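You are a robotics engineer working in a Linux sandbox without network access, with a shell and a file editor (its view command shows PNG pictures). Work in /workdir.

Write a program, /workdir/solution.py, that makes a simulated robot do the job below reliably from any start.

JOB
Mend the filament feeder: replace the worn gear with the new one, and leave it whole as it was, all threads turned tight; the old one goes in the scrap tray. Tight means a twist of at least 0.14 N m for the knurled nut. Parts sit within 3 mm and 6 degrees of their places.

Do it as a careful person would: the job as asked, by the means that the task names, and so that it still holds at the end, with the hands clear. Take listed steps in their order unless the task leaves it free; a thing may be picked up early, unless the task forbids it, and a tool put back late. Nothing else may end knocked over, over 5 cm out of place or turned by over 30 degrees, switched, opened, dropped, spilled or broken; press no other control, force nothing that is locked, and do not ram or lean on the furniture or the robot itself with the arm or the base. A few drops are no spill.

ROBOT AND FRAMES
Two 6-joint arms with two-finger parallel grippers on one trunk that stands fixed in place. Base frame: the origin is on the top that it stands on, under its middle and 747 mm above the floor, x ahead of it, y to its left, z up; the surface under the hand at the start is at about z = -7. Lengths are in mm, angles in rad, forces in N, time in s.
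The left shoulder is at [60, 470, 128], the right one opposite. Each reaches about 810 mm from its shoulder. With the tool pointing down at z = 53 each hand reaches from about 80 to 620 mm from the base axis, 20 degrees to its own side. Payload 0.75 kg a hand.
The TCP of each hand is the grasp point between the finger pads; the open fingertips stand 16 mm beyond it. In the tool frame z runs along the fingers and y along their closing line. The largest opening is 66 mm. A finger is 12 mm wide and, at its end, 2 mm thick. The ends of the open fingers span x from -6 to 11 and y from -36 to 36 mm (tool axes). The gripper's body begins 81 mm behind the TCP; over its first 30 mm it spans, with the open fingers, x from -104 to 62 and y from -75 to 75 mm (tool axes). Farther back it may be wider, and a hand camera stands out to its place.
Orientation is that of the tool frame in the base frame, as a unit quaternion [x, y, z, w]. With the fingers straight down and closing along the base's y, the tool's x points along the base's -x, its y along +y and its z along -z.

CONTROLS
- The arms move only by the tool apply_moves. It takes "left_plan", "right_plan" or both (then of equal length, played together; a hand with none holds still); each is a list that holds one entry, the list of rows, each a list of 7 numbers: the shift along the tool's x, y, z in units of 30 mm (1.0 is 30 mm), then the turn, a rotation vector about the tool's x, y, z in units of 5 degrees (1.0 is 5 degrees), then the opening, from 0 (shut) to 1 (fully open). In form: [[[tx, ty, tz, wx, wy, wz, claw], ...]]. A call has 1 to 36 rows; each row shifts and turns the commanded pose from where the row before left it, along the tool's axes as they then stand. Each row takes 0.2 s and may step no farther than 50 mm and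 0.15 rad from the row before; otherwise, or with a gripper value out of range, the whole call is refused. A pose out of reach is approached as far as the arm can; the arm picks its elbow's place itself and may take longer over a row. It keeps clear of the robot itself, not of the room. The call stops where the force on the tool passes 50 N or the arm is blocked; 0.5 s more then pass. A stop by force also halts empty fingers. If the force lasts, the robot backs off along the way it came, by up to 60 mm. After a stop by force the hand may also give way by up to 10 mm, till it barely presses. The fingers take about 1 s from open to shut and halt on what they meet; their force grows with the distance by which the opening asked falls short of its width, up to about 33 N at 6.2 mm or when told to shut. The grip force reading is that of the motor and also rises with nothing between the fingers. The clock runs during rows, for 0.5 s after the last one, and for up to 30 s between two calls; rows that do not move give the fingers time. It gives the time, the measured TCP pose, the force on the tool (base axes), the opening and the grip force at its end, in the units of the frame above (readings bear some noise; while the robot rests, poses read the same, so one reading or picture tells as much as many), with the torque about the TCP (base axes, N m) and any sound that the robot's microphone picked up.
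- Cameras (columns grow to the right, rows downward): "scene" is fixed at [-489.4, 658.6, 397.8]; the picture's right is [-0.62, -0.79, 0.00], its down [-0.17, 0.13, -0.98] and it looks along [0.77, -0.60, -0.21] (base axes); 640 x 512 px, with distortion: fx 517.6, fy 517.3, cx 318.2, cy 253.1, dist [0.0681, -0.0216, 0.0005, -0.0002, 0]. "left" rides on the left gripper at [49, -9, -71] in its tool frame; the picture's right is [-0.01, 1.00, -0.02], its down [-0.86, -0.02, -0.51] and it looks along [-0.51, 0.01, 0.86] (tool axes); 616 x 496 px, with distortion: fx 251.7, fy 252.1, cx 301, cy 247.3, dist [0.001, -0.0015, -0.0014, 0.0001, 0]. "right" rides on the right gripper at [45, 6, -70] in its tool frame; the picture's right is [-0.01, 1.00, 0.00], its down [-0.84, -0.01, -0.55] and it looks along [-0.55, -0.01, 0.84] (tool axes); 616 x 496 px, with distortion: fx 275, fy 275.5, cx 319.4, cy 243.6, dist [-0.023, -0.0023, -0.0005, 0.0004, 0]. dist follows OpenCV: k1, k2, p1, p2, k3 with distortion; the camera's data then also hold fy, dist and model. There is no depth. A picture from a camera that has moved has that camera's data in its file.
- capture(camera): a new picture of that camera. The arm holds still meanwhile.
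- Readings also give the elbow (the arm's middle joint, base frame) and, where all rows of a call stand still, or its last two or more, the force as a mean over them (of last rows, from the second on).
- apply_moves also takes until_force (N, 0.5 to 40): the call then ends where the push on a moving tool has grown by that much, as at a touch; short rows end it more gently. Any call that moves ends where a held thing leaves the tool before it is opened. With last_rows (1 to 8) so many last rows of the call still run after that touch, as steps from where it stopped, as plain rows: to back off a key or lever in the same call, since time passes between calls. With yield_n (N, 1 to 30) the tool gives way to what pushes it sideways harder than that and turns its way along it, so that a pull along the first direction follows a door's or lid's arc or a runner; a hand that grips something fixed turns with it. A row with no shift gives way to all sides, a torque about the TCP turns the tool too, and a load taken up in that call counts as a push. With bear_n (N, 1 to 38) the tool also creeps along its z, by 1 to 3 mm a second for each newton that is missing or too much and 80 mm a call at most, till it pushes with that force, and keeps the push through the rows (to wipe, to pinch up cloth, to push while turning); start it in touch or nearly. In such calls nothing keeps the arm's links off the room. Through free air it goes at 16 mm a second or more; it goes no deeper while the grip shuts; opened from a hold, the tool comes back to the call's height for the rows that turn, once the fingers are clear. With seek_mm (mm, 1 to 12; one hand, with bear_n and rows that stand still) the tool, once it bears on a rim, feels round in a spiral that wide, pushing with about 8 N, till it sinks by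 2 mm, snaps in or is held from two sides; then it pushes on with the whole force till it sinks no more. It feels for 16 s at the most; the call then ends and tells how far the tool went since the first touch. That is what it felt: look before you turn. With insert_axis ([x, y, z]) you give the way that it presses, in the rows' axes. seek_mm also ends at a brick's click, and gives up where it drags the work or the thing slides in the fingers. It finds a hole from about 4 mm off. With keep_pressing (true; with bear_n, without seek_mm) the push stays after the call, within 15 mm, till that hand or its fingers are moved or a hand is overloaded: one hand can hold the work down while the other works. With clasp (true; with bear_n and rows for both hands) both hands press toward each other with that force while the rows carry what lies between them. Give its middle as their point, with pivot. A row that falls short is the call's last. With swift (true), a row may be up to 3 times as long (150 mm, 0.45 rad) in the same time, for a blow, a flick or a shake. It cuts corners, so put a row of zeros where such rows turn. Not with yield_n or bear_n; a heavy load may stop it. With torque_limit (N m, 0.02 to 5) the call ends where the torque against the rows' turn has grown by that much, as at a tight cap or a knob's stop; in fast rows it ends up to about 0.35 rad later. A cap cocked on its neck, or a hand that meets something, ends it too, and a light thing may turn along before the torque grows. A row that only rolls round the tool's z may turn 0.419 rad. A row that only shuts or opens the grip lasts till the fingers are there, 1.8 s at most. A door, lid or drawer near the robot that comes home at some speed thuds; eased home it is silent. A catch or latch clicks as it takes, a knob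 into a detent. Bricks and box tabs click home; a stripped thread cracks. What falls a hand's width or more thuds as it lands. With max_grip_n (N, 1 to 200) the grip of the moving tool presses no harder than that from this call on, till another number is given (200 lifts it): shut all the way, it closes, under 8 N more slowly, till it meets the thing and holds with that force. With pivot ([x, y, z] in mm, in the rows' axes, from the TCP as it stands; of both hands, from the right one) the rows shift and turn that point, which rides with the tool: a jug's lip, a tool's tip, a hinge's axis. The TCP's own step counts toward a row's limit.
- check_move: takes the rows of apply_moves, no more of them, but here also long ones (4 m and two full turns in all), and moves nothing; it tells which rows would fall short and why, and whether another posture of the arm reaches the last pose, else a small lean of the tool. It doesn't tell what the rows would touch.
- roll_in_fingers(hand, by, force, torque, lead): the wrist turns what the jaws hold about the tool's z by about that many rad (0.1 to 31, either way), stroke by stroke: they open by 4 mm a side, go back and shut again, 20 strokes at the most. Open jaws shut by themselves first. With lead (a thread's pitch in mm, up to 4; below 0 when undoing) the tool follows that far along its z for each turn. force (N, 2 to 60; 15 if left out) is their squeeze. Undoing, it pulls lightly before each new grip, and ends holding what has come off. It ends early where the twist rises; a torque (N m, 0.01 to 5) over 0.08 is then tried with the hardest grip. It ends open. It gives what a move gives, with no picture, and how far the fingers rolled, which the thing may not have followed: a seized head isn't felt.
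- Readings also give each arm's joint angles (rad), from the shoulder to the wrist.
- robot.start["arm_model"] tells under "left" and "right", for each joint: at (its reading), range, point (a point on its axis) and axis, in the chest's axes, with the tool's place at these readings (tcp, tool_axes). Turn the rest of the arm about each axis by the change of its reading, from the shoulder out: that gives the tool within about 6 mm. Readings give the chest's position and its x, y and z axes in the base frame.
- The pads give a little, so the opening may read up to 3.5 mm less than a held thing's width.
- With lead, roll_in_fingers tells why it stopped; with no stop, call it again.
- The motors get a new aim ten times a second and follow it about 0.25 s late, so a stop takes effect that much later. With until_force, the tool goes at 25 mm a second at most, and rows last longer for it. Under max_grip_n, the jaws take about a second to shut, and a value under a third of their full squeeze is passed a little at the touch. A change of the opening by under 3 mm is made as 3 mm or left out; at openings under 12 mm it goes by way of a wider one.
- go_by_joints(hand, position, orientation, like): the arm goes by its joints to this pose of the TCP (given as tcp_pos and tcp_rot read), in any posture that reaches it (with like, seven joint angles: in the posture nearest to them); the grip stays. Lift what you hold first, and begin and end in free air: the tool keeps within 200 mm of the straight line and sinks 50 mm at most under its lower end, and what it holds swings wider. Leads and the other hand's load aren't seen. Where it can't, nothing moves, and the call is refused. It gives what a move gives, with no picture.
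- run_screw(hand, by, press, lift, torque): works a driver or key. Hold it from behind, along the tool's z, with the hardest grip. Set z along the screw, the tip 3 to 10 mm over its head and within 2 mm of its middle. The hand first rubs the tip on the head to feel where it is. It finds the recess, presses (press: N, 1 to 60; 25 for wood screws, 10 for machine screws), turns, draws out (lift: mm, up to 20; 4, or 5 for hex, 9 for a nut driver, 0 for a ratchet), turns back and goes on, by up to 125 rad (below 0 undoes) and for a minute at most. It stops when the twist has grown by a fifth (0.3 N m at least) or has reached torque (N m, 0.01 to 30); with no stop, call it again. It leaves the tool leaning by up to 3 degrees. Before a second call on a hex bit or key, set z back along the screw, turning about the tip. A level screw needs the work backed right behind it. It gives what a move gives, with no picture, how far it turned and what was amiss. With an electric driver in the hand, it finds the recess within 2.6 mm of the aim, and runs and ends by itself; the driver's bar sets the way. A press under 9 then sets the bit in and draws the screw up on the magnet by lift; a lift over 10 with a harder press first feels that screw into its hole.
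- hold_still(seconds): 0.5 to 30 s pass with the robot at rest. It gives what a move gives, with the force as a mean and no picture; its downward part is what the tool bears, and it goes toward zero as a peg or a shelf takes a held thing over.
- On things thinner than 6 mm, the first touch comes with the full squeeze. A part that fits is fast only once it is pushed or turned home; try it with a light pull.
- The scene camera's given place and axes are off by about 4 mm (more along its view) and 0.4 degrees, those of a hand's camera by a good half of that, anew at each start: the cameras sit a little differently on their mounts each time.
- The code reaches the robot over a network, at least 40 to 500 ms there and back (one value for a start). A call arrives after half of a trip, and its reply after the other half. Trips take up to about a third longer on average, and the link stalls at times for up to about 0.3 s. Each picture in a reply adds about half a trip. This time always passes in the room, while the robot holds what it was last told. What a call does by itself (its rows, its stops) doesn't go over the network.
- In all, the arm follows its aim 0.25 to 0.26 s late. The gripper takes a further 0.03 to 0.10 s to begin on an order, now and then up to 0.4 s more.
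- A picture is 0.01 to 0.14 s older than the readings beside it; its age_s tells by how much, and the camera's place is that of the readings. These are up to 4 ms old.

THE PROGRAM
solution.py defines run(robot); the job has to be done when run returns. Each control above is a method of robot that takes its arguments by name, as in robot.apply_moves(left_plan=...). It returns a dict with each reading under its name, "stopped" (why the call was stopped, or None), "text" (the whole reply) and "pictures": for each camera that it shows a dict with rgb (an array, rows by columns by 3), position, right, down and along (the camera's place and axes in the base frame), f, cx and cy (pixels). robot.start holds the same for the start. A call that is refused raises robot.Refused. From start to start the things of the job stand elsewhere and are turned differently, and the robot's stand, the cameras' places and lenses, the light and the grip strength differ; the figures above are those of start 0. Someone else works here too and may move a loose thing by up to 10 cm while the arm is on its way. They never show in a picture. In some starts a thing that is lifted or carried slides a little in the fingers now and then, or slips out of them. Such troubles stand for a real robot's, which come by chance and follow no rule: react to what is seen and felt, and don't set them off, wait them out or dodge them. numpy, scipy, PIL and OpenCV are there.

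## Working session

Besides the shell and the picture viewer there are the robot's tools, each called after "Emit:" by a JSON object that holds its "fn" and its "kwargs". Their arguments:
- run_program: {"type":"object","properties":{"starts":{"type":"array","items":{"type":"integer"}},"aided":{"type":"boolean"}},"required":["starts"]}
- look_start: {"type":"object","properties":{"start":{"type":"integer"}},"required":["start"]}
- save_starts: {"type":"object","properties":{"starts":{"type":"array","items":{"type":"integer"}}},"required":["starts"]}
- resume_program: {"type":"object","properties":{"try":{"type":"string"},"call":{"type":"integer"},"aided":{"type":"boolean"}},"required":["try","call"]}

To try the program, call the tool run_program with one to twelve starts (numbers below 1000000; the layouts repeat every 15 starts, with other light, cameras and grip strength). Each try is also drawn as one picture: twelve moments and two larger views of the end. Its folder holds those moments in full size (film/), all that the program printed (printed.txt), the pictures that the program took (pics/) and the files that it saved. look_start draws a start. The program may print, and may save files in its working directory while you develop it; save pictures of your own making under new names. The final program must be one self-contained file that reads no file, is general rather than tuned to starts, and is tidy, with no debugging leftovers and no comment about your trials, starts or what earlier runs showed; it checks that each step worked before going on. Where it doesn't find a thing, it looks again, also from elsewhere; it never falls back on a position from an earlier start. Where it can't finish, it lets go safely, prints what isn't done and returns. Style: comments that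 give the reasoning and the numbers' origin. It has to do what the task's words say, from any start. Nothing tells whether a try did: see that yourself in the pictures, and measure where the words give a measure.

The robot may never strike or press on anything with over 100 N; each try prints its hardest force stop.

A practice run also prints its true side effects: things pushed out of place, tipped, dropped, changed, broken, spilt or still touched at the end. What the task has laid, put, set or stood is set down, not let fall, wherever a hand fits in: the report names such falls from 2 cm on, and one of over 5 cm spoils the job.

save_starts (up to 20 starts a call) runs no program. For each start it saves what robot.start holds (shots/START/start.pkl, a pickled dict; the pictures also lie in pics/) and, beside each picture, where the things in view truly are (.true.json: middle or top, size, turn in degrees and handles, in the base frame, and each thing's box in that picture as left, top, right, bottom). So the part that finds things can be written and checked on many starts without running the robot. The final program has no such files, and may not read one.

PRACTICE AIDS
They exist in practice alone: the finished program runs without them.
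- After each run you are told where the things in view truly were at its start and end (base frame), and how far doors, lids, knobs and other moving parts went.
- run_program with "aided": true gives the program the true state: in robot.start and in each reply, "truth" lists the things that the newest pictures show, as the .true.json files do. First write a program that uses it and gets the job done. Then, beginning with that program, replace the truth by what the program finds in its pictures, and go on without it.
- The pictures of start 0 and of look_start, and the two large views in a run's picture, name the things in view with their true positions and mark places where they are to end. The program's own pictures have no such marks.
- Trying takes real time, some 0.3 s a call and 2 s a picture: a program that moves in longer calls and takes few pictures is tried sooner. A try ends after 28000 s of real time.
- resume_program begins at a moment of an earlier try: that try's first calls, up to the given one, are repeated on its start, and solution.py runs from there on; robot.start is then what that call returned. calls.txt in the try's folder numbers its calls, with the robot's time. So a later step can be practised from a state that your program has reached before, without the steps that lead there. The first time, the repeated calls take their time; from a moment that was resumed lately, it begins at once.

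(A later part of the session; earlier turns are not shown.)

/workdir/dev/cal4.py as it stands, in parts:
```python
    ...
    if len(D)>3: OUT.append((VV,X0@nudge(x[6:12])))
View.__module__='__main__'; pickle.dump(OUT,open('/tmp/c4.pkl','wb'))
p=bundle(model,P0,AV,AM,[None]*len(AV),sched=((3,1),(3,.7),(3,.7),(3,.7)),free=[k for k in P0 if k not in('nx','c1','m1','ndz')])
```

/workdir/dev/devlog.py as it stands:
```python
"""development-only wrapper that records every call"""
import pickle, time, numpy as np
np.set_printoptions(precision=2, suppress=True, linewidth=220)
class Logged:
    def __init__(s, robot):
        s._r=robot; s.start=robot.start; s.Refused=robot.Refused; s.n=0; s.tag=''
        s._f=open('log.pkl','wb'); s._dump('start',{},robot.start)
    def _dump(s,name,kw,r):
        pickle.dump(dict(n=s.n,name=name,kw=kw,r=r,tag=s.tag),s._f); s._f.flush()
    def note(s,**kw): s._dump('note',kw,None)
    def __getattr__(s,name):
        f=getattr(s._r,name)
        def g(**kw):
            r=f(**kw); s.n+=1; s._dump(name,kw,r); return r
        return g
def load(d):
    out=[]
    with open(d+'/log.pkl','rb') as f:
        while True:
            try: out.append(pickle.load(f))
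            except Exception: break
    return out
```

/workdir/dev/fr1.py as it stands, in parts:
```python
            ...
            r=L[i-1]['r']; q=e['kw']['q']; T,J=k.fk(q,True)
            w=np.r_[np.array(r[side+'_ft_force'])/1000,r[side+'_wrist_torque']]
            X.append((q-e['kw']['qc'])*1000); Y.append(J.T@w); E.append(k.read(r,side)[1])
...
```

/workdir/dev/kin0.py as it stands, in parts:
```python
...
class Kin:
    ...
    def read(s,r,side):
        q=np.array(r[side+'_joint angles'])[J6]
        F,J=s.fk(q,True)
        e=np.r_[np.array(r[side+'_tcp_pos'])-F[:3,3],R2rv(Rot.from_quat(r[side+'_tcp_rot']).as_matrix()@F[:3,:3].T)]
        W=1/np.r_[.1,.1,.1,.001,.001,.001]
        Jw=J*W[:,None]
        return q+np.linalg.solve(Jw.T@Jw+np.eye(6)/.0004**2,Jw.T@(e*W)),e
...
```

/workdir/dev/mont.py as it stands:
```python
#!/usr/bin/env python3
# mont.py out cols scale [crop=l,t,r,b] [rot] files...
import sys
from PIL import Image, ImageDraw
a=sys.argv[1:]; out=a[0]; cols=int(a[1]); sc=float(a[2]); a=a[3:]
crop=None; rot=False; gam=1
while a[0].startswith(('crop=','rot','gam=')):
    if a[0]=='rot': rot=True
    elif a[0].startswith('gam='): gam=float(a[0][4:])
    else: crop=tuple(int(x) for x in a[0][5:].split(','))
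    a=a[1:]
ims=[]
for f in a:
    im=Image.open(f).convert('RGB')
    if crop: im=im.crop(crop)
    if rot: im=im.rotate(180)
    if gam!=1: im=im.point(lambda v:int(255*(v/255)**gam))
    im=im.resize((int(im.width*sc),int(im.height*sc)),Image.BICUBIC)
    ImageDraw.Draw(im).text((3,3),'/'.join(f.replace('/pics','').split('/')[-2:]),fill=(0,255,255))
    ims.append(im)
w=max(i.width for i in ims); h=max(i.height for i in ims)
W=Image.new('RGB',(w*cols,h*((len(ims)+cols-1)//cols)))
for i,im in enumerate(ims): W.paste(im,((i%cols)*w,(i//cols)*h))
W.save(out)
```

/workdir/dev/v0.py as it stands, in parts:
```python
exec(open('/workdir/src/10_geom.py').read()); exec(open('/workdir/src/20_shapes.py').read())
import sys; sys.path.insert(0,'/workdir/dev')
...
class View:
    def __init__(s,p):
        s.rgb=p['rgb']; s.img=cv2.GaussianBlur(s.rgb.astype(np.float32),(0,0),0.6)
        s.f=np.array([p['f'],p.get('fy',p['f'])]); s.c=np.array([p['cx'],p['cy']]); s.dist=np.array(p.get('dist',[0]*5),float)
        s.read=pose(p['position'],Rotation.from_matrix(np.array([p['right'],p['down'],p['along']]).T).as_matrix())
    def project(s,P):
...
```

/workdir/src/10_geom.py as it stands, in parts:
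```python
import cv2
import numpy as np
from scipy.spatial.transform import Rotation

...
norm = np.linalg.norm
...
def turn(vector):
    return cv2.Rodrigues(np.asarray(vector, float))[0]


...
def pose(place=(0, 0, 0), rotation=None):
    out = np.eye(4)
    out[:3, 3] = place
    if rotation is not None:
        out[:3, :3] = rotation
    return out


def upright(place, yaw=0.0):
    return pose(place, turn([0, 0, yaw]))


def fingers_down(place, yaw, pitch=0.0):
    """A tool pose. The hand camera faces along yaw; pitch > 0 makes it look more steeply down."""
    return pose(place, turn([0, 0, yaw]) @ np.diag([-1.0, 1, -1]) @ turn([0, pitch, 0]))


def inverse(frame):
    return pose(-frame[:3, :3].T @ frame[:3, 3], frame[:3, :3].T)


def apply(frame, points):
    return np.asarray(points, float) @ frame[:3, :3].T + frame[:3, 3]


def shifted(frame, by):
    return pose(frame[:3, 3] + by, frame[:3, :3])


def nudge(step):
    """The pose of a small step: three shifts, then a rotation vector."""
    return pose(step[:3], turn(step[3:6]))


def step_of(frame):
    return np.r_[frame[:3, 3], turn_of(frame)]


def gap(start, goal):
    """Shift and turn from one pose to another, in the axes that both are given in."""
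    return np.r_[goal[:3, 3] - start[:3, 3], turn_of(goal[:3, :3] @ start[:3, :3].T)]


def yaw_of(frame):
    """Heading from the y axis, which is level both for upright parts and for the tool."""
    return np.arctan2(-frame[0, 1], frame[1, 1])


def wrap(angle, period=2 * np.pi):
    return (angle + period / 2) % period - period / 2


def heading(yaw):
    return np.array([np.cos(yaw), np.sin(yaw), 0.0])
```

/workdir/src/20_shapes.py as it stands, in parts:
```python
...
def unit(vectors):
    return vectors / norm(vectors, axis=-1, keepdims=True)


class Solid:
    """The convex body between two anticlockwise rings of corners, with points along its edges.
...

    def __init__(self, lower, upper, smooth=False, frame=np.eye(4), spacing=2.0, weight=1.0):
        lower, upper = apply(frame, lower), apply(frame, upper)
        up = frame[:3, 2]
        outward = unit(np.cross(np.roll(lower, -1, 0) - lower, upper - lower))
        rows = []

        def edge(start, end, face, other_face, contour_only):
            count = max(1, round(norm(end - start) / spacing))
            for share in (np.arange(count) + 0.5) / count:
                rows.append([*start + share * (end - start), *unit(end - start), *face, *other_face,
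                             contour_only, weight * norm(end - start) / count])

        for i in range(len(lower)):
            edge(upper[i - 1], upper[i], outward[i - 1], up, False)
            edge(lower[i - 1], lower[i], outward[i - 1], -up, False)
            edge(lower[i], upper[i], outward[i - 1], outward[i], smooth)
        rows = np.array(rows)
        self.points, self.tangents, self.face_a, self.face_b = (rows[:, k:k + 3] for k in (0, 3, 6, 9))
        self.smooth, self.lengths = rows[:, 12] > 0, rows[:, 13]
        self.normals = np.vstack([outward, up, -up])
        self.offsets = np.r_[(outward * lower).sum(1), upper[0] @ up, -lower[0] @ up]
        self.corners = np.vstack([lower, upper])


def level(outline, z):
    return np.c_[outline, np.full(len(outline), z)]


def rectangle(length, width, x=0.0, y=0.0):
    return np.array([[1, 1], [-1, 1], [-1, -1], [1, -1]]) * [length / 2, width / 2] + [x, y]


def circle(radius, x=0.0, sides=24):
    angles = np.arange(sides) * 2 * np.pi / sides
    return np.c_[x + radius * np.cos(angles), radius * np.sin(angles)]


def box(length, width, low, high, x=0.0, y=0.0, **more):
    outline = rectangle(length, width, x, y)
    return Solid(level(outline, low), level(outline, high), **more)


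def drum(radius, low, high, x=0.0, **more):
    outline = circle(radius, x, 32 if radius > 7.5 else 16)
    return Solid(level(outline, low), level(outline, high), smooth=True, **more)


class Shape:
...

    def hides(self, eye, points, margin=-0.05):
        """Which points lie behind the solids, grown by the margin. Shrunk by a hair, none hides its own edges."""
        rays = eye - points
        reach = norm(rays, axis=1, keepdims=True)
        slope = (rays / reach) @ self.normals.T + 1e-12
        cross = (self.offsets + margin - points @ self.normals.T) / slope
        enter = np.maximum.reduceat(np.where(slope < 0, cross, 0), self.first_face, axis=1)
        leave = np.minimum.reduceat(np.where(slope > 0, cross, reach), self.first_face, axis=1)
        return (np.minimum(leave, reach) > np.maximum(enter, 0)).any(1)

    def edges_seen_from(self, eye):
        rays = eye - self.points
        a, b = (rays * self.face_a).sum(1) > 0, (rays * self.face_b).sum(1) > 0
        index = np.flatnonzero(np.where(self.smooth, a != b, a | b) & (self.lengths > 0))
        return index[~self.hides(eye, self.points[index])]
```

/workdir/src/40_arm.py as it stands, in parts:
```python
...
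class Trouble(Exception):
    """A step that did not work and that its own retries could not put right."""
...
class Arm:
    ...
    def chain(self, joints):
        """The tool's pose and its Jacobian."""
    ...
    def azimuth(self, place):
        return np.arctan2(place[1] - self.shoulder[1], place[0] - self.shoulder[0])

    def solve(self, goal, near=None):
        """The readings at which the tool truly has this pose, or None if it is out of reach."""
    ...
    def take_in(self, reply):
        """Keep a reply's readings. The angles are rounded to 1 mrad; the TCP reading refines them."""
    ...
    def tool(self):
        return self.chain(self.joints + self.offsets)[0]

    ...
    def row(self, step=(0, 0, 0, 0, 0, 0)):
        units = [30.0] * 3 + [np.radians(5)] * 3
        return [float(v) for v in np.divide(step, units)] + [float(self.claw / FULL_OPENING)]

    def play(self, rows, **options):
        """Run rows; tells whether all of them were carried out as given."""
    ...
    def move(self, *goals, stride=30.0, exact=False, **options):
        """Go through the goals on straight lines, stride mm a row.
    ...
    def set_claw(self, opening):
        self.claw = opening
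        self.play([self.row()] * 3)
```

View /tmp/a.png

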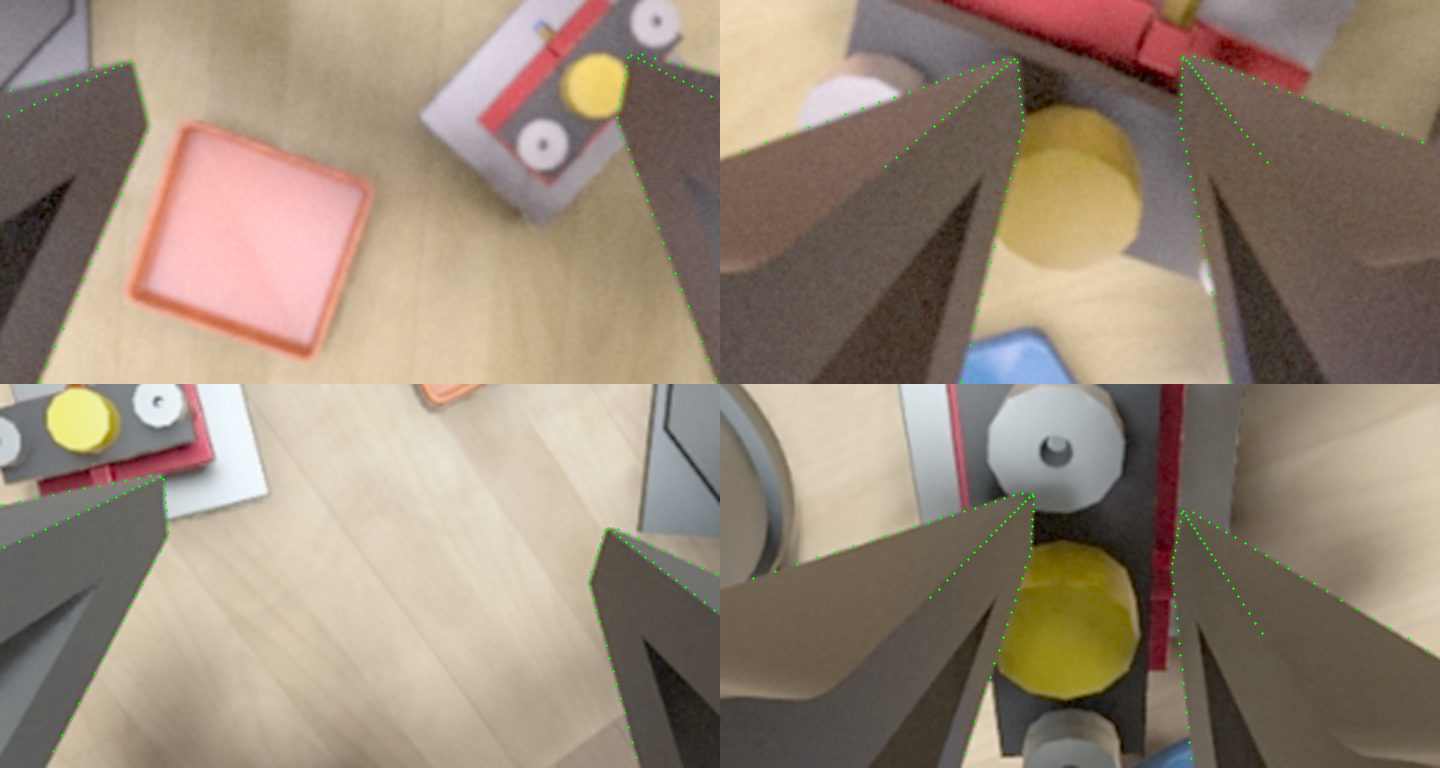

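```bash
cd /workdir && cat > src/30_vision.py <<'EOF'
# ---------------------------------------------------------------------------
# Vision: pictures, and fitting shapes to the edges in them.
# ---------------------------------------------------------------------------

def camera_pose(picture):
    axes = np.transpose([picture["right"], picture["down"], picture["along"]])
    return pose(picture["position"], Rotation.from_matrix(axes).as_matrix())


class View:
    """A picture, the pose of its camera, and a mask of the pixels that the hand hides."""

    def __init__(self, picture, camera):
        self.rgb = picture["rgb"]
        self.image = cv2.GaussianBlur(self.rgb.astype(np.float32), (0, 0), 0.6)
        self.size = np.array(self.rgb.shape[1::-1])
        self.focal = np.array([picture["f"], picture.get("fy", picture["f"])])
        self.middle = np.array([picture["cx"], picture["cy"]])
        self.distortion = np.array(picture.get("dist", np.zeros(5)), float)
        self.camera = camera
        self.hidden = np.zeros(self.rgb.shape[:2], bool)

    def pixels(self, points):
        seen = apply(inverse(self.camera), points)
        depth = np.maximum(seen[..., 2], 1.0)
        x, y = seen[..., 0] / depth, seen[..., 1] / depth
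        k1, k2, p1, p2, k3 = self.distortion
        r = x * x + y * y
        radial = r * (k1 + r * (k2 + r * k3))
        bend = np.stack([x * radial + 2 * p1 * x * y + p2 * (r + 2 * x * x),
                         y * radial + 2 * p2 * x * y + p1 * (r + 2 * y * y)], -1)
        # The polynomial runs wild beyond the picture's corners, which lie at r < 3.
        return (np.stack([x, y], -1) + bend * (r < 3.5)[..., None]) * self.focal + self.middle

    def on_level(self, pixels, z):
        """Where the pixels' rays meet the height z."""
        matrix = np.array([[self.focal[0], 0, self.middle[0]], [0, self.focal[1], self.middle[1]], [0, 0, 1]])
        flat = cv2.undistortPoints(np.asarray(pixels, float).reshape(-1, 1, 2), matrix, self.distortion)[:, 0]
        rays = np.c_[flat, np.ones(len(flat))] @ self.camera[:3, :3].T
        return self.camera[:3, 3] + rays * (z - self.camera[2, 3]) / np.minimum(rays[:, 2:], -1e-3)

    def shows(self, pixels):
        inside = np.clip(pixels, 3, self.size - 4)
        return (inside == pixels).all(-1) & ~self.hidden[inside[..., 1].astype(int), inside[..., 0].astype(int)]

    def colours(self, pixels):
        grid = np.asarray(pixels, np.float32).reshape(len(pixels), -1, 2)
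        found = cv2.remap(self.image, grid[..., 0], grid[..., 1], cv2.INTER_CUBIC, borderMode=cv2.BORDER_REPLICATE)
        return found.reshape(*pixels.shape[:-1], 3)

    def outline(self, shape, frame, grow=3):
        """The pixels that a shape covers."""
        mask = np.zeros(self.hidden.shape, np.uint8)
        for solid in shape.solids:
            corners = np.round(self.pixels(apply(frame, solid.corners))).clip(-9999, 9999)
            cv2.fillConvexPoly(mask, cv2.convexHull(corners.astype(np.int32)), 1)
        return cv2.dilate(mask, np.ones((2 * grow + 1,) * 2, np.uint8)) > 0

    def without(self, shape, frame):
        """The same view with this shape's pixels counted as hidden too."""
        other = copy.copy(self)
        other.hidden = self.hidden | self.outline(shape, frame)
        return other

    @functools.cached_property
    def edge_maps(self):
        """For eight directions, how clearly the colour changes along that direction rather than across it."""
        dx, dy = cv2.Sobel(self.image, -1, 1, 0) / 8, cv2.Sobel(self.image, -1, 0, 1) / 8
        slopes = [norm(dx * float(np.cos(a)) + dy * float(np.sin(a)), axis=2) for a in np.arange(8) * np.pi / 8]
        return [cv2.GaussianBlur(np.clip((slopes[k] - slopes[k - 4]) / 12, 0, 1) * ~self.hidden, (0, 0), 1.5)
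                for k in range(8)]


class Edges:
    """The points of a shape's edges that a view should show, with their normals in the picture."""

    def __init__(self, view, shape, frame):
        index = shape.edges_seen_from(apply(np.linalg.inv(frame), view.camera[:3, 3]))
        index = index[view.shows(view.pixels(apply(frame, shape.points[index])))]
        self.view, self.points = view, shape.points[index]
        self.pixels = view.pixels(apply(frame, self.points))
        along = (view.pixels(apply(frame, self.points + 0.1 * shape.tangents[index])) - self.pixels) / 0.1 + 1e-9
        self.normals = unit(along[:, ::-1] * [1, -1])
        # Points under 3 px apart look at the same pixels, so they share one vote.
        self.votes = np.minimum(1, norm(along, axis=1) * shape.lengths[index] / 3)

    def offsets(self, frame):
        return ((self.view.pixels(apply(frame, self.points)) - self.pixels) * self.normals).sum(1)

    def steps(self, reach):
        """Place and clearness (0 to 1) of the four strongest colour steps along each normal."""
        if not len(self.pixels):
            return np.zeros((0, 4)), np.zeros((0, 4))
        places = np.arange(-reach - 1, reach + 1.01, 0.5)
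        line = self.pixels[:, None] + places[:, None] * self.normals[:, None]
        profile = sum(self.view.colours(line + side * self.normals[:, None, ::-1] * [1, -1]) for side in (-1, 0, 1)) / 3
        slope = norm(profile[:, 2:] - profile[:, :-2], axis=2)
        before, here, after = slope[:, :-2], slope[:, 1:-1], slope[:, 2:]
        peaks = np.where((here > before) & (here >= after), here, 0)
        places = places[2:-2] + np.clip(0.25 * (before - after) / np.minimum(before - 2 * here + after, -1e-6), -1, 1)
        best = np.argsort(-peaks, 1)[:, :4]
        # The cameras' grain alone gives slopes of up to about 3 grey levels a pixel.
        return np.take_along_axis(places, best, 1), np.clip((np.take_along_axis(peaks, best, 1) - 3) / 15, 0, 1)


NEAR = ((8, 4), (5, 2), (3, 1.2), (3, 0.7))  # stages of a fit: search reach and tolerance, in pixels
FAR = ((20, 10), (14, 6)) + NEAR


def fit(sightings, spread, stages=NEAR):
    """The parameters that lay the shapes' edges on edges in the pictures, and the support found for them.

    sightings(parameters) lists (view, shape, pose); the parameters are expected within spread of zero.
    Support is at most 0.77; a right fit gives 0.5 to 0.7, and chance some 0.2."""
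    spread = np.asarray(spread, float)
    state, basis, support = np.zeros(len(spread)), np.eye(len(spread)), 0.0
    for reach, tolerance in stages:
        edges = [Edges(*sighting) for sighting in sightings(state * spread)]
        votes = np.concatenate([e.votes for e in edges])
        if votes.sum() < 5:
            return state * spread, 0.0
        places, clearness = (np.concatenate(part) for part in zip(*(e.steps(reach) for e in edges)))
        jacobian = np.transpose([np.concatenate([e.offsets(frame) for e, (_, _, frame) in
                                                 zip(edges, sightings((state + 1e-3 * b) * spread))]) / 1e-3 for b in basis])
        step = np.zeros(len(spread))
        for _ in range(6):
            pull = clearness * np.exp(-0.5 * ((places - (jacobian @ step)[:, None]) / tolerance) ** 2) + 1e-12
            trust = votes * pull.sum(1) / (pull.sum(1) + 0.3)
            weighted = jacobian.T * trust / (2 * tolerance) ** 2
            step = np.linalg.solve(weighted @ jacobian + basis, weighted @ ((pull * places).sum(1) / pull.sum(1)) - state)
        state, support = state + step, trust.sum() / votes.sum()
    return state * spread, support


def fit_pose(views, shape, frame, spread, stages=NEAR):
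    """Fit one shape; spread is given as shifts and turns in the shape's own axes."""
    step, support = fit(lambda x: [(view, shape, frame @ nudge(x)) for view in views], spread, stages)
    return frame @ nudge(step), support


def best_shift(view, shape, frame, reach):
    """The shift in pixels, up to reach, under which the shape's edges match the picture best, and that match."""
    edges = Edges(view, shape, frame)
    maps = [np.pad(m, reach) for m in view.edge_maps]
    directions = np.round(np.arctan2(edges.normals[:, 1], edges.normals[:, 0]) * 8 / np.pi).astype(int) % 8
    score = np.zeros((2 * reach + 1,) * 2, np.float32)
    for (u, v), k, vote in zip(np.round(edges.pixels).astype(int), directions, edges.votes):
        score += float(vote) * maps[k][v:v + 2 * reach + 1, u:u + 2 * reach + 1]
    return np.array(np.unravel_index(score.argmax(), score.shape))[::-1] - reach, score.max() / (edges.votes.sum() + 5)


def slide_into_place(view, shape, frame, reach):
    """The pose, moved on the level, under which the shape matches best, and that match."""
    shift, match = best_shift(view, shape, frame, reach)
    middle = apply(frame, np.average(shape.points, 0, shape.lengths))
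    return shifted(frame, view.on_level(view.pixels(middle) + shift, middle[2])[0] - middle), match


EOF
sed -i 's/^import cv2$/import copy\nimport functools\n\nimport cv2/' src/10_geom.py
sed -i 's/^from scipy.spatial.transform import Rotation/from scipy.optimize import least_squares\nfrom scipy.spatial.transform import Rotation/' src/10_geom.py
python dev/mont.py /tmp/a.png 3 0.7 gam=0.6 $(ls runs/005_start{0,1,9}/pics/*right*.png | awk 'NR%100==0') $(for s in 0 3 9; do ls runs/005_start$s/pics/*.png | tail -1; done) $(for s in 0 3 9; do ls runs/005_start$s/pics/*.png | tail -3 | head -1; done); python - <<'EOF'
import json,glob
for s in range(15):
    f=glob.glob(f'/workdir/shots/{s}/pics/*scene*.true.json') or glob.glob(f'/workdir/shots/{s}/**/*.true.json',recursive=True)
    d=json.load(open(f[0]))
    if s==0: print(d)
EOF
```

```text
{'time_s': 0.0, 'things': [{'name': 'feeder body', 'centre': [145.0, -92.0, 40.0], 'size': [128.0, 99.0, 96.0], 'yaw': -42.0, 'tilt': 0, 'foot_top_z': [-7.0, 88.0], 'box': [394, 313, 444, 359]}, {'name': 'new gear', 'centre': [249.0, 65.0, 6.0], 'size': [21.0, 21.0, 20.0], 'yaw': 90.0, 'tilt': 0, 'foot_top_z': [-3.0, 16.0], 'box': [321, 336, 333, 349]}, {'name': 'feeder cover', 'centre': [145.0, -92.0, 71.0], 'size': [93.0, 35.0, 8.0], 'yaw': -42.0, 'tilt': 0, 'foot_top_z': [67.0, 75.0], 'box': [411, 299, 437, 318]}, {'name': 'knurled nut', 'centre': [117.0, -66.0, 82.0], 'size': [22.0, 22.0, 13.0], 'yaw': 49.0, 'tilt': 0, 'foot_top_z': [75.0, 88.0], 'box': [420, 305, 432, 313]}, {'name': 'knurled nut', 'centre': [173.0, -117.0, 83.0], 'size': [22.0, 22.0, 13.0], 'yaw': 80.0, 'tilt': 0, 'foot_top_z': [76.0, 89.0], 'box': [415, 292, 427, 298]}, {'name': 'feed knob', 'centre': [146.0, -93.0, 85.0], 'size': [28.0, 28.0, 14.0], 'yaw': -42.0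, 'tilt': 0, 'foot_top_z': [78.0, 92.0], 'box': [416, 296, 431, 306]}, {'name': 'scrap tray', 'top': [232.0, -268.0, -3.0], 'size': [107.0, 103.0], 'yaw': -109.0}, {'name': 'scrap tray', 'centre': [232.0, -268.0, 3.0], 'size': [118.0, 112.0, 21.0], 'yaw': -109.0, 'tilt': 0, 'foot_top_z': [-7.0, 14.0], 'box': [411, 298, 480, 322]}, {'name': 'leaflet', 'centre': [517.0, -178.0, 125.0], 'size': [420.0, 193.0, 265.0], 'yaw': -84.0, 'tilt': 0, 'foot_top_z': [-7.0, 258.0], 'box': [248, 187, 413, 324]}, {'name': 'toy crab', 'centre': [264.0, -610.0, 4.0], 'size': [45.0, 44.0, 23.0], 'yaw': -18.0, 'tilt': 0, 'foot_top_z': [-7.0, 16.0], 'box': [506, 279, 529, 290]}, {'name': 'clicker case', 'centre': [155.0, -606.0, 3.0], 'size': [108.0, 36.0, 21.0], 'yaw': 39.0, 'tilt': 0, 'foot_top_z': [-7.0, 13.0], 'box': [530, 288, 535, 296]}, {'name': 'parts tray', 'centre': [286.0, 99.0, -2.0], 'size': [152.0, 164.0, 10.0], 'yaw': -87.0, 'tilt': 0, 'foot_top_z': [-7.0, 3.0], 'box': [247, 325, 357, 371]}]}
```

View /tmp/a.png

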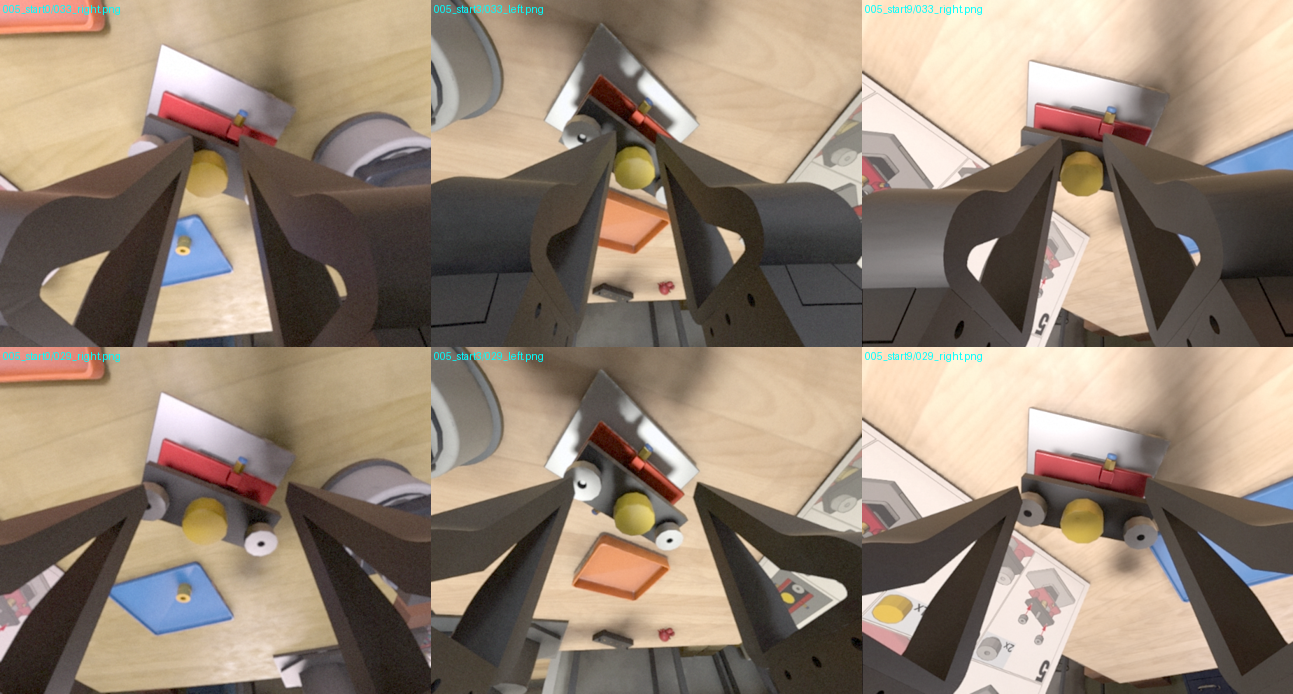

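Emit:
{"fn": "save_starts", "kwargs": {"starts": [15,16,17,18,19,20,21,22,23,24,25,26,27,28,29,30,31,32,33,34]}}

```text
shots/15: start.pkl, pics/000_scene.true.json, pics/000_right.true.json, pics/000_left.true.json
shots/16: start.pkl, pics/000_scene.true.json, pics/000_right.true.json, pics/000_left.true.json
shots/17: start.pkl, pics/000_scene.true.json, pics/000_right.true.json, pics/000_left.true.json
shots/18: start.pkl, pics/000_scene.true.json, pics/000_right.true.json, pics/000_left.true.json
shots/19: start.pkl, pics/000_scene.true.json, pics/000_right.true.json, pics/000_left.true.json
shots/20: start.pkl, pics/000_scene.true.json, pics/000_right.true.json, pics/000_left.true.json
shots/21: start.pkl, pics/000_scene.true.json, pics/000_right.true.json, pics/000_left.true.json
shots/22: start.pkl, pics/000_scene.true.json, pics/000_right.true.json, pics/000_left.true.json
shots/23: start.pkl, pics/000_scene.true.json, pics/000_right.true.json, pics/000_left.true.json
shots/24: start.pkl, pics/000_scene.true.json, pics/000_right.true.json, pics/000_left.true.json
shots/25: start.pkl, pics/000_scene.true.json, pics/000_right.true.json, pics/000_left.true.json
shots/26: start.pkl, pics/000_scene.true.json, pics/000_right.true.json, pics/000_left.true.json
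shots/27: start.pkl, pics/000_scene.true.json, pics/000_right.true.json, pics/000_left.true.json
shots/28: start.pkl, pics/000_scene.true.json, pics/000_right.true.json, pics/000_left.true.json
shots/29: start.pkl, pics/000_scene.true.json, pics/000_right.true.json, pics/000_left.true.json
shots/30: start.pkl, pics/000_scene.true.json, pics/000_right.true.json, pics/000_left.true.json
shots/31: start.pkl, pics/000_scene.true.json, pics/000_right.true.json, pics/000_left.true.json
shots/32: start.pkl, pics/000_scene.true.json, pics/000_right.true.json, pics/000_left.true.json
shots/33: start.pkl, pics/000_scene.true.json, pics/000_right.true.json, pics/000_left.true.json
shots/34: start.pkl, pics/000_scene.true.json, pics/000_right.true.json, pics/000_left.true.json
```

Emit:
{"fn": "save_starts", "kwargs": {"starts": [35,36,37,38,39,40,41,42,43,44,45,46,47,48,49,50,51,52,53,54]}}

```text
shots/35: start.pkl, pics/000_scene.true.json, pics/000_right.true.json, pics/000_left.true.json
shots/36: start.pkl, pics/000_scene.true.json, pics/000_right.true.json, pics/000_left.true.json
shots/37: start.pkl, pics/000_scene.true.json, pics/000_right.true.json, pics/000_left.true.json
shots/38: start.pkl, pics/000_scene.true.json, pics/000_right.true.json, pics/000_left.true.json
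shots/39: start.pkl, pics/000_scene.true.json, pics/000_right.true.json, pics/000_left.true.json
shots/40: start.pkl, pics/000_scene.true.json, pics/000_right.true.json, pics/000_left.true.json
shots/41: start.pkl, pics/000_scene.true.json, pics/000_right.true.json, pics/000_left.true.json
shots/42: start.pkl, pics/000_scene.true.json, pics/000_right.true.json, pics/000_left.true.json
shots/43: start.pkl, pics/000_scene.true.json, pics/000_right.true.json, pics/000_left.true.json
shots/44: start.pkl, pics/000_scene.true.json, pics/000_right.true.json, pics/000_left.true.json
shots/45: start.pkl, pics/000_scene.true.json, pics/000_right.true.json, pics/000_left.true.json
shots/46: start.pkl, pics/000_scene.true.json, pics/000_right.true.json, pics/000_left.true.json
shots/47: start.pkl, pics/000_scene.true.json, pics/000_right.true.json, pics/000_left.true.json
shots/48: start.pkl, pics/000_scene.true.json, pics/000_right.true.json, pics/000_left.true.json
shots/49: start.pkl, pics/000_scene.true.json, pics/000_right.true.json, pics/000_left.true.json
shots/50: start.pkl, pics/000_scene.true.json, pics/000_right.true.json, pics/000_left.true.json
shots/51: start.pkl, pics/000_scene.true.json, pics/000_right.true.json, pics/000_left.true.json
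shots/52: start.pkl, pics/000_scene.true.json, pics/000_right.true.json, pics/000_left.true.json
shots/53: start.pkl, pics/000_scene.true.json, pics/000_right.true.json, pics/000_left.true.json
shots/54: start.pkl, pics/000_scene.true.json, pics/000_right.true.json, pics/000_left.true.json
```

```bash
cd /workdir && cat > src/35_models.py <<'EOF'
# ---------------------------------------------------------------------------
# Models. All sizes were measured from hand-camera pictures, to about 0.3 mm.
# ---------------------------------------------------------------------------

FULL_OPENING = 66.0
TIP = 16.0  # the fingertips stand this far beyond the TCP


@functools.lru_cache(maxsize=None)
def fingers(opening, length):
    """The last so many mm of both fingers, in the tool frame."""
    at_tip = np.array([-1.8, 8.3, 0.0, 1.1])  # x from, x to, inner face, outer face
    flare = np.array([-0.353, 0.189, 0.095, 0.463])  # their change for each mm back from the tip

    def section(side, back):
        x0, x1, inner, outer = at_tip + back * flare
        return level(rectangle(x1 - x0, outer - inner, (x0 + x1) / 2, side * (opening + inner + outer) / 2), TIP - back)

    shape = Shape(*(Solid(section(side, length), section(side, 0), spacing=length / 20) for side in (1, -1)))
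    shape.lengths[shape.points[:, 2] < TIP - length + 0.01] = 0  # the cut is no real edge
    return shape


EOF
cat > dev/lib.py <<'EOF'
import glob as _g, sys, pickle, json, time
for _f in sorted(_g.glob('/workdir/src/*.py')): exec(compile(open(_f).read(),_f,'exec'))
sys.path.insert(0,'/workdir/dev')
from devlog import *
exec(open('/workdir/dev/viz.py').read())
EOF
cat > dev/viz.py <<'EOF'
def draw(v,items,crop=None,sc=2,gam=0.7,mask=False,text=None):
    im=(255*(v.rgb/255.)**gam).astype(np.uint8)
    if mask: im[v.hidden]=im[v.hidden]//2+np.array([60,0,0],np.uint8)
    if crop is not None and len(crop)==3:
        u,w=np.clip(v.pixels(np.array(crop[0],float)),[crop[1],crop[2]],v.size-[crop[1],crop[2]]).astype(int); crop=(u-crop[1],w-crop[2],u+crop[1],w+crop[2])
    l,t,r,b=crop or (0,0,im.shape[1],im.shape[0])
    im=cv2.resize(im[t:b,l:r],None,fx=sc,fy=sc,interpolation=cv2.INTER_CUBIC if sc>=1 else cv2.INTER_AREA)
    for (sh,M),col in zip(items,[(0,255,0),(255,0,255),(0,255,255),(255,0,0)]*3):
        for p in Edges(v,sh,M).pixels:
            q=(p-[l,t]+0.5)*sc-0.5
            cv2.circle(im,(int(round(q[0])),int(round(q[1]))),1 if sc>1.2 else 0,col,-1)
    if text: cv2.putText(im,text,(3,14),0,.5,(0,0,0),3); cv2.putText(im,text,(3,14),0,.5,(0,255,255),1)
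    return im
def save(ims,cols,out='/tmp/a.png'):
    h=max(i.shape[0] for i in ims); w=max(i.shape[1] for i in ims)
    W=np.zeros((h*((len(ims)+cols-1)//cols),w*cols,3),np.uint8)
    for i,im in enumerate(ims): W[i//cols*h:i//cols*h+im.shape[0],i%cols*w:i%cols*w+im.shape[1]]=im
    cv2.imwrite(out,W[...,::-1])
class Fake:
    def __init__(s,start): s.start=start
EOF
cat > dev/cal7.py <<'EOF'
exec(open('/workdir/dev/lib.py').read())
D=[];ims=[]
for s in range(55):
    st=pickle.load(open(f'shots/{s}/start.pkl','rb'))
    for side in ('left','right'):
        a=Arm(Fake(st),side); v=View(st['pictures'][side],a.given_mount); sh=fingers(66,40)
        f,m=slide_into_place(v,sh,np.eye(4),25)
        x,sup=fit(lambda x:[(v,sh,f@a.given_mount@nudge(x)@inverse(a.given_mount))],[4,4,4,.004,.004,.004],FAR)
        F=f@a.given_mount@nudge(x)@inverse(a.given_mount); mount=inverse(F)@a.given_mount
        D.append(np.r_[gap(a.given_mount,mount)*[1,1,1,57,57,57],sup,a.opening,s,step_of(inverse(a.given_mount)@mount)[:3]])
        if sup<.45 or len(ims)<2:
            v.hidden=v.outline(fingers(66,110),F); v.hidden&=len(ims)<2; ims.append(draw(v,[(sh,F)],sc=.7,mask=True,text=f'{s} {sup:.2f}'))
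D=np.array(D); ok=D[:,6]>.45; print(ok.sum(),D[ok].mean(0),D[ok].std(0),np.abs(D[ok]).max(0)); print(D[~ok]); print(D[ok&(np.arange(len(D))%2==0)].mean(0))
save(ims[:6],3)
EOF
sed -i '/^FULL_OPENING = /d;/^TIP = /d' src/40_arm.py; time python dev/cal7.py
```

```text
/workdir/dev/cal7.py:13: RuntimeWarning: Mean of empty slice.
  D=np.array(D); ok=D[:,6]>.45; print(ok.sum(),D[ok].mean(0),D[ok].std(0),np.abs(D[ok]).max(0)); print(D[~ok]); print(D[ok&(np.arange(len(D))%2==0)].mean(0))
numpy/_core/_methods.py:136: RuntimeWarning: invalid value encountered in divide
  ret = um.true_divide(
numpy/_core/_methods.py:222: RuntimeWarning: Degrees of freedom <= 0 for slice
  ret = _var(a, axis=axis, dtype=dtype, out=out, ddof=ddof,
numpy/_core/_methods.py:180: RuntimeWarning: invalid value encountered in divide
  arrmean = um.true_divide(arrmean, div, out=arrmean,
numpy/_core/_methods.py:211: RuntimeWarning: invalid value encountered in divide
  ret = um.true_divide(
Traceback (most recent call last):
  File "/workdir/dev/cal7.py", line 13, in <module>
    D=np.array(D); ok=D[:,6]>.45; print(ok.sum(),D[ok].mean(0),D[ok].std(0),np.abs(D[ok]).max(0)); print(D[~ok]); print(D[ok&(np.arange(len(D))%2==0)].mean(0))
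                                                                            ~~~~~~~~~~~~~~~~~^^^
ValueError: zero-size array to reduction operation maximum which has no identity

real	0m6.605s
user	0m6.335s
sys	0m0.448s
```

```bash
cd /workdir && cat > dev/cal7.py <<'EOF'
exec(open('/workdir/dev/lib.py').read())
D=[];ims=[]
for s in range(55):
    st=pickle.load(open(f'shots/{s}/start.pkl','rb'))
    for side in ('left','right'):
        a=Arm(Fake(st),side); v=View(st['pictures'][side],a.tool@a.given_mount); sh=fingers(66,40)
        f,m=slide_into_place(v,sh,a.tool,25)
        x,sup=fit(lambda x:[(v,sh,f@a.given_mount@nudge(x)@inverse(a.given_mount))],[4,4,4,.004,.004,.004],FAR)
        F=f@a.given_mount@nudge(x)@inverse(a.given_mount); mount=inverse(F)@v.camera
        D.append(np.r_[gap(a.given_mount,mount)*[1,1,1,57,57,57],sup,a.opening,s,step_of(inverse(a.given_mount)@mount)[:3]])
        if sup<.45 or len(ims)<2:
            v.hidden=v.outline(fingers(66,110),F); v.hidden&=len(ims)<2; ims.append(draw(v,[(sh,F)],sc=.7,mask=True,text=f'{s} {sup:.2f}'))
D=np.array(D); ok=D[:,6]>.45; print(ok.sum(),D[ok].mean(0),D[ok].std(0),np.abs(D[ok]).max(0),sep='\n'); print(D[~ok]); print(D[ok&(np.arange(len(D))%2==0)].mean(0))
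save(ims[:6],3)
EOF
time python dev/cal7.py
```

```text
109
[-0.03 -0.19  0.7  -0.01  0.09  0.    0.65 66.   27.22 -0.16 -0.29  0.62]
[ 1.85  1.92  2.49  0.08  0.07  0.11  0.05  0.07 15.78  1.94  1.55  2.68]
[ 4.45  5.84  6.32  0.26  0.28  0.3   0.75 66.1  54.    5.81  4.31  7.11]
[[-1.67  0.77 -2.29 -0.05 -0.08  0.02  0.4  66.    3.    0.78  2.75 -0.67]]
[ 0.44  0.99  0.81  0.01  0.09 -0.04  0.65 66.   27.44  1.03 -0.77  0.43]
real	0m6.528s
user	0m6.476s
sys	0m0.228s
```

View /tmp/a.png

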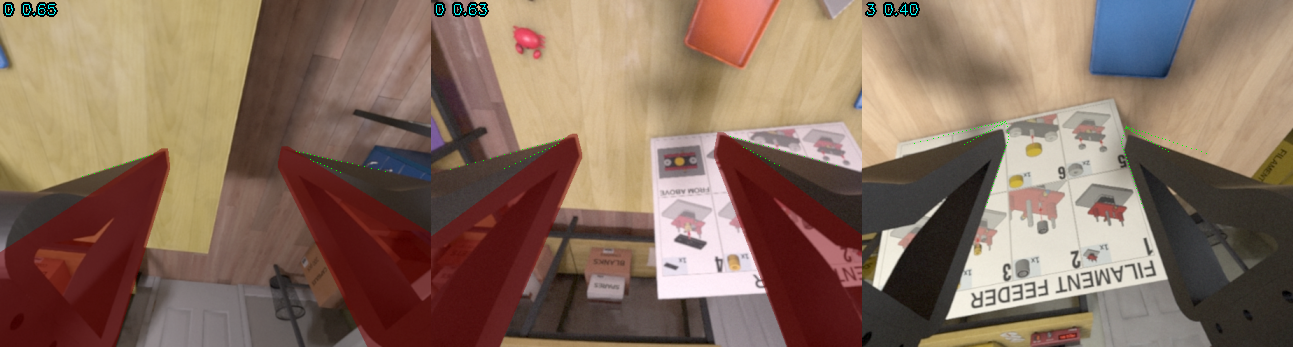

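```bash
cd /workdir && python - <<'EOF'
import re
p='src/20_shapes.py'; s=open(p).read()
s=s.replace('''smooth=False, frame=np.eye(4), spacing=2.0, weight=1.0):
        lower, upper = apply(frame, lower), apply(frame, upper)
        up = frame[:3, 2]
''','''smooth=False, spacing=2.0, weight=1.0):
        self.lower, self.upper, self.style = lower, upper, (smooth, spacing, weight)
        up = unit(np.cross(upper[1] - upper[0], upper[2] - upper[1]))
''')
s=s.replace('''        self.corners = np.vstack([lower, upper])

''','''        self.corners = np.vstack([lower, upper])

    def moved(self, frame):
        return Solid(apply(frame, self.lower), apply(frame, self.upper), *self.style)

''')
s=s.replace('''    def hides(self''','''    def moved(self, frame):
        return Shape(*(solid.moved(frame) for solid in self.solids))

    def __add__(self, other):
        return Shape(*self.solids, *other.solids)

    def hides(self''')
open(p,'w').write(s)
p='src/35_models.py'; s=open(p).read()
s=s.replace("/ 2), TIP - back)","/ 2), end - back)").replace("< TIP - length","< end - length").replace('''    at_tip = np''','''    end = TIP - 0.7  # the rounded tip looks this much shorter
    at_tip = np''')
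s+='''def feeder_body():
    """Origin: the middle of the foot, on the table. x runs along the cover, away from the idler."""
    solids = [box(129, 99, 0, 13), box(42, 42, 13, 47, x=SHAFT, weight=0), box(93, 53, 47.3, 54),  # foot, motor, plate
              drum(8, 54, 66, x=-18.5, weight=0)]  # idler
    for side in (1, -1):
        across = pose([-10, 0, 58], turn([-side * np.pi / 2, 0, 0]))
        solids += [drum(7, 54, 76, x=side * STUD, weight=0.5),  # pillar
                   box(9.3, 12, 54, 62.8, x=-10, y=side * 20.5),  # filament guide, with its tube and cap
                   drum(3.7, 26.5, 35, weight=0).moved(across), drum(3.3, 35, 37.8).moved(across)]
    return Shape(*solids)


SHAFT, STUD = 2.0, 38.0  # x of the motor's shaft and of the two studs
SHAPES = {
    "gear": Shape(drum(10.7, 0, 20)),
    "cover": Shape(box(94, 36, 0, 8)),
    "nut": Shape(drum(7, 0, 4, weight=0), drum(10.9, 4, 13), drum(2.7, 12, 13)),
    "knob": Shape(drum(13.75, 0, 14)),
}


'''
open(p,'w').write(s)
p='src/40_arm.py'; s=open(p).read()
s=s.rstrip()+'''

    def view_of(self, picture, joints, opening):
        tool = self.chain(joints + self.offsets)[0]
        view = View(picture, tool @ self.mount)
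        view.hidden = view.outline(fingers(round(opening), 75), tool)
        return view

    def shoot(self):
        return self.robot.capture(camera=self.side)["pictures"][self.side], self.joints, self.opening

    def look(self):
        return self.view_of(*self.shoot())

    def find_mount(self, pictures):
        """The camera's given place is some 2.5 mm off; the open fingers in its pictures tell the true one."""
        tool, shape = fingers_down([0, 0, 0], 0), fingers(FULL_OPENING, 40)
        views = [View(picture, tool @ self.given_mount) for picture in pictures]
        guess = pose(np.median([slide_into_place(view, shape, tool, 25)[0][:3, 3] for view in views], 0), tool[:3, :3])
        found, support = fit_pose(views, shape, guess, [4, 4, 4, 0.004, 0.004, 0.004], FAR)
        if support < 0.4:
            raise Trouble(f"the {self.side} camera does not show the fingers clearly")
        self.mount = inverse(found) @ views[0].camera


'''
open(p,'w').write(s)
EOF
cat > src/45_calibration.py <<'EOF'
# How far the joints' readings are from their true angles, start by start (measured spread).
OFFSET_SPREAD = np.array([0.015, 0.012, 0.012, 0.05, 0.025, 0.05])


def calibrate(arm, sightings, feeder, feeder_spread):
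    """Find the arm's joint offsets from views of the feeder, which stands upright and still.

    sightings lists (joints, the feeder's pose in the camera's frame). feeder_spread tells how well its
    x, y, z, yaw and size are known. Gives its pose, its size relative to the model, and each view's error in mm."""
    top = pose([0, 0, 90])  # where the work is done, and where the pictures fix the pose best

    def errors(x):
        size = np.diag([1, 1, 1, 1 + x[10]])  # a larger feeder that looks the same is farther away
        return np.array([gap(feeder @ upright(x[6:9], x[9]) @ top,
                             arm.chain(joints + x[:6])[0] @ arm.mount @ pose((seen @ size)[:3, 3], seen[:3, :3]) @ top)
                         for joints, seen in sightings])

    def misfit(state):
        scaled = (errors(state * spread) / [0.3, 0.3, 0.3, 0.004, 0.004, 0.003]).ravel()
        return np.r_[scaled / (1 + (scaled / 2) ** 2) ** 0.25, state]  # damps the pull of a bad view

    spread = np.r_[OFFSET_SPREAD, feeder_spread]
    x = least_squares(misfit, np.zeros(11)).x * spread
    arm.offsets = x[:6]
    return feeder @ upright(x[6:9], x[9]), 1 + x[10], norm(errors(x)[:, :3], axis=1)


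EOF
cat > dev/xbase.py <<'EOF'
exec(open('/workdir/dev/lib.py').read())
SEATS=dict(knob=('knob',[2,0,87]),nutp=('nut',[38,0,84]),nutm=('nut',[-38,0,84]),cover=('cover',[0,0,76]),gear=('gear',[2,0,54]))
class X:
    def __init__(x,robot):
        x.robot=robot=Logged(robot); sys.stdout=open('out.txt','w',buffering=1)
        x.tr=tr={t['name']:t for t in robot.start['truth']}; t=tr['feeder body']
        x.F=x.F0=upright([*t['centre'][:2],t['foot_top_z'][0]],np.radians(t['yaw'])); x.on=set(SEATS); x.scale(.965)
        x.a=a=Arm(robot,'right' if x.F[1,3]<0 else 'left'); g=x.g=1 if a.side=='left' else -1
        f=apply(x.F,[0,0,78]); az=x.az=a.azimuth(f); shots=[]
        for yaw,back,h in [(az+g*.3,110,150),(az+g*.3,0,130),(az+g*1.3,0,60),(az+g*2.5,10,60),(az+g*.1,30,50)]:
            a.move(fingers_down(f+[0,0,h]-back*heading(yaw),yaw)); shots.append(a.shoot())
        a.find_mount([s[0] for s in shots]); S=[]
        for s in shots:
            v=a.view_of(*s); fr,m=slide_into_place(v,x.model(),x.F,45); fr,sup=fit_pose([v],x.model(),fr,[20]*3+[.1]*3,NEAR*2); S.append((s[1],inverse(v.camera)@fr)); print('cal',round(m,2),round(sup,2))
        x.F,k,e=calibrate(a,S,x.F,[30,30,6,.2,.03]); x.scale(x.s*k)
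        print('offsets',np.degrees(a.offsets),'dF',gap(x.F0,x.F)[:3],'s',x.s,sum(t['size'][:2])/230,e)
        fy=yaw_of(x.F); x.yaw=az+g*1.0+wrap(fy-az-g*1.0,np.pi)
    def scale(x,s):
        x.s=s; S=np.diag([s,s,s,1]); x.body=feeder_body().moved(S); x.sh={k:v.moved(S) for k,v in SHAPES.items()}
        x.seated={n:x.sh[k].moved(pose(np.array(p)*s)) for n,(k,p) in SEATS.items()}
    def model(x): return sum((x.seated[n] for n in sorted(x.on)),x.body)
    def seat(x,n): return apply(x.F,np.array(SEATS[n][1])*x.s)
    def look(x,tag):
        x.robot.tag=tag; a=x.a; r=x.robot.capture(camera=a.side); x.truth=r.get('truth',[])
        v=a.view_of(r['pictures'][a.side],a.joints,a.opening)
        x.robot.note(camera=v.camera,tool=a.tool,F=x.F,s=x.s,opening=a.opening,q=a.joints,on=set(x.on)); return v
    def tell(x,*names):
        for t in x.truth:
            if any(n in t['name'] for n in names) and 'centre' in t: print('   T',t['name'],t['centre'],t['yaw'],t['tilt'])
    def refit(x,tag,held=None):
        v=x.look(tag); w=v.without(*held) if held else v
        fr,sup=fit_pose([w],x.model(),x.F,[3,3,3,.005,.005,.02]); top=apply(fr,[0,0,90]); F=upright(top-[0,0,90],yaw_of(fr))
        print('refit',tag,round(sup,2),gap(x.F,F)*[1,1,1,57,57,57]); x.F=F; return v
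    def rep(x,tag,goal=None):
        a=x.a; r=a.reply; s=a.side
        print(x.robot.n,tag,'t',r['time'],'err' if goal is not None else 'at',a.tool[:3,3]-(goal if goal is not None else 0),'F',a.force,'T',r[s+'_wrist_torque'],'op',a.opening,r[s+'_grasp_force'],r['stopped'],
              {k:v for k,v in r.items() if not k.startswith(('left_','right_','chest')) and k not in('time','stopped','text','pictures','truth') and 'joints allow' not in k})
    def go(x,p,**k): return x.a.move(fingers_down(p,x.yaw),**k)
EOF
cat > solution.py <<'EOF'
exec(open('/workdir/dev/xbase.py').read())
def run(robot):
    x=X(robot); a=x.a; robot=x.robot; s=x.s
    p=x.seat('knob')+[0,0,16]
    a.claw=44; x.go(p+[0,0,24],exact=True); x.refit('knob hover'); p=x.seat('knob')+[0,0,16]
    for h in (14,6,0): x.go(p+[0,0,h],stride=3,exact=True); x.rep('down',p+[0,0,h])
    a.set_claw(0); x.rep('shut',p); x.look('knob shut')
    for h in (4,8,14,24): x.go(p+[0,0,h],stride=2,exact=True); x.rep('up',p+[0,0,h]); x.look('knob up'); x.tell('knob','body')
    x.on.remove('knob')
    q=x.F[:3,3]-150*heading(x.az+x.g*.0)+[0,0,16]
    x.go(p+[0,0,40]); x.go([*q[:2],p[2]+40]); x.go(q+[0,0,12],exact=True); x.rep('above',q)
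    for h in (8,4,2,0,-2,-4,-6): x.go(q+[0,0,h],stride=2,exact=True); x.rep(f'put {h}',q)
    x.look('knob put'); a.set_claw(44); x.rep('open',q); x.go(q+[0,0,25],exact=True,stride=5); x.look('knob left'); x.tell('knob')
    x.go([*q[:2],p[2]+40])
    p=x.seat('nutp')+[0,0,18]; a.claw=40; x.go(p+[0,0,40]);  x.go(p+[0,0,22],exact=True); x.refit('nut hover'); x.tell('nut'); p=x.seat('nutp')+[0,0,18]
    for h in (14,6,0): x.go(p+[0,0,h],stride=3,exact=True); x.rep('down',p+[0,0,h])
    for i in range(3):
        r=robot.roll_in_fingers(hand=a.side,by=-6.28 if i==0 else -31,lead=-2.0,torque=0.6); a.take_in(r); x.rep('roll',p); print(r['text'][:0],a.joints); x.look('rolled'); x.tell('nut','body')
        if a.opening<23: break
    a.claw=0 if a.opening<23 else 40; a.play([a.row()]*2); x.rep('zero',p); print(a.joints)
    a.play([a.row([0,0,-5,0,0,0])]*6); x.rep('up',p); x.look('nut up'); x.tell('nut','body')
EOF
python -c "exec(open('dev/xbase.py').read()); feeder_body()"
```

```text
(no output)
```

```bash
cd /workdir && cat > dev/layouts.py <<'EOF'
exec(open('/workdir/dev/lib.py').read())
def layout(s,k=.3):
    d=json.load(open(f'/workdir/shots/{s}/pics/000_scene.true.json'))['things']
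    for c in ('left','right'): d+=json.load(open(f'/workdir/shots/{s}/pics/000_{c}.true.json'))['things']
    im=np.full((int(950*k),int(1100*k),3),255,np.uint8); P=lambda p:np.round(np.stack([550-np.array(p)[...,1],650-np.array(p)[...,0]],-1)*k).astype(np.int32)
    col={'feeder body':(0,0,0),'feeder cover':(255,0,0),'parts tray':(0,0,255),'scrap tray':(255,140,0),'new gear':(200,170,0),'leaflet':(0,150,0),'toy crab':(255,0,255),'clicker case':(255,0,255)}
    for t in d:
        if t['name'] in col and 'centre' in t: cv2.polylines(im,[P(apply(upright(t['centre'],np.radians(t['yaw'])),level(rectangle(*t['size'][:2]),0)))],True,col[t['name']],1)
    for g in (1,-1): cv2.circle(im,tuple(P([60,g*470]).tolist()),int(570*k),(170,170,170),1); cv2.circle(im,tuple(P([60,g*470]).tolist()),int(100*k),(170,170,170),1)
    cv2.circle(im,tuple(P([0,0]).tolist()),int(55*k),(90,90,90),-1); cv2.putText(im,str(s),(4,16),0,.6,(0,0,0),1); im[-1]=0; im[:,-1]=0
    return im,P
if __name__=='__main__': save([layout(s,.27)[0] for s in range(15)],5)
EOF
python dev/layouts.py
```

```text
(no output)
```

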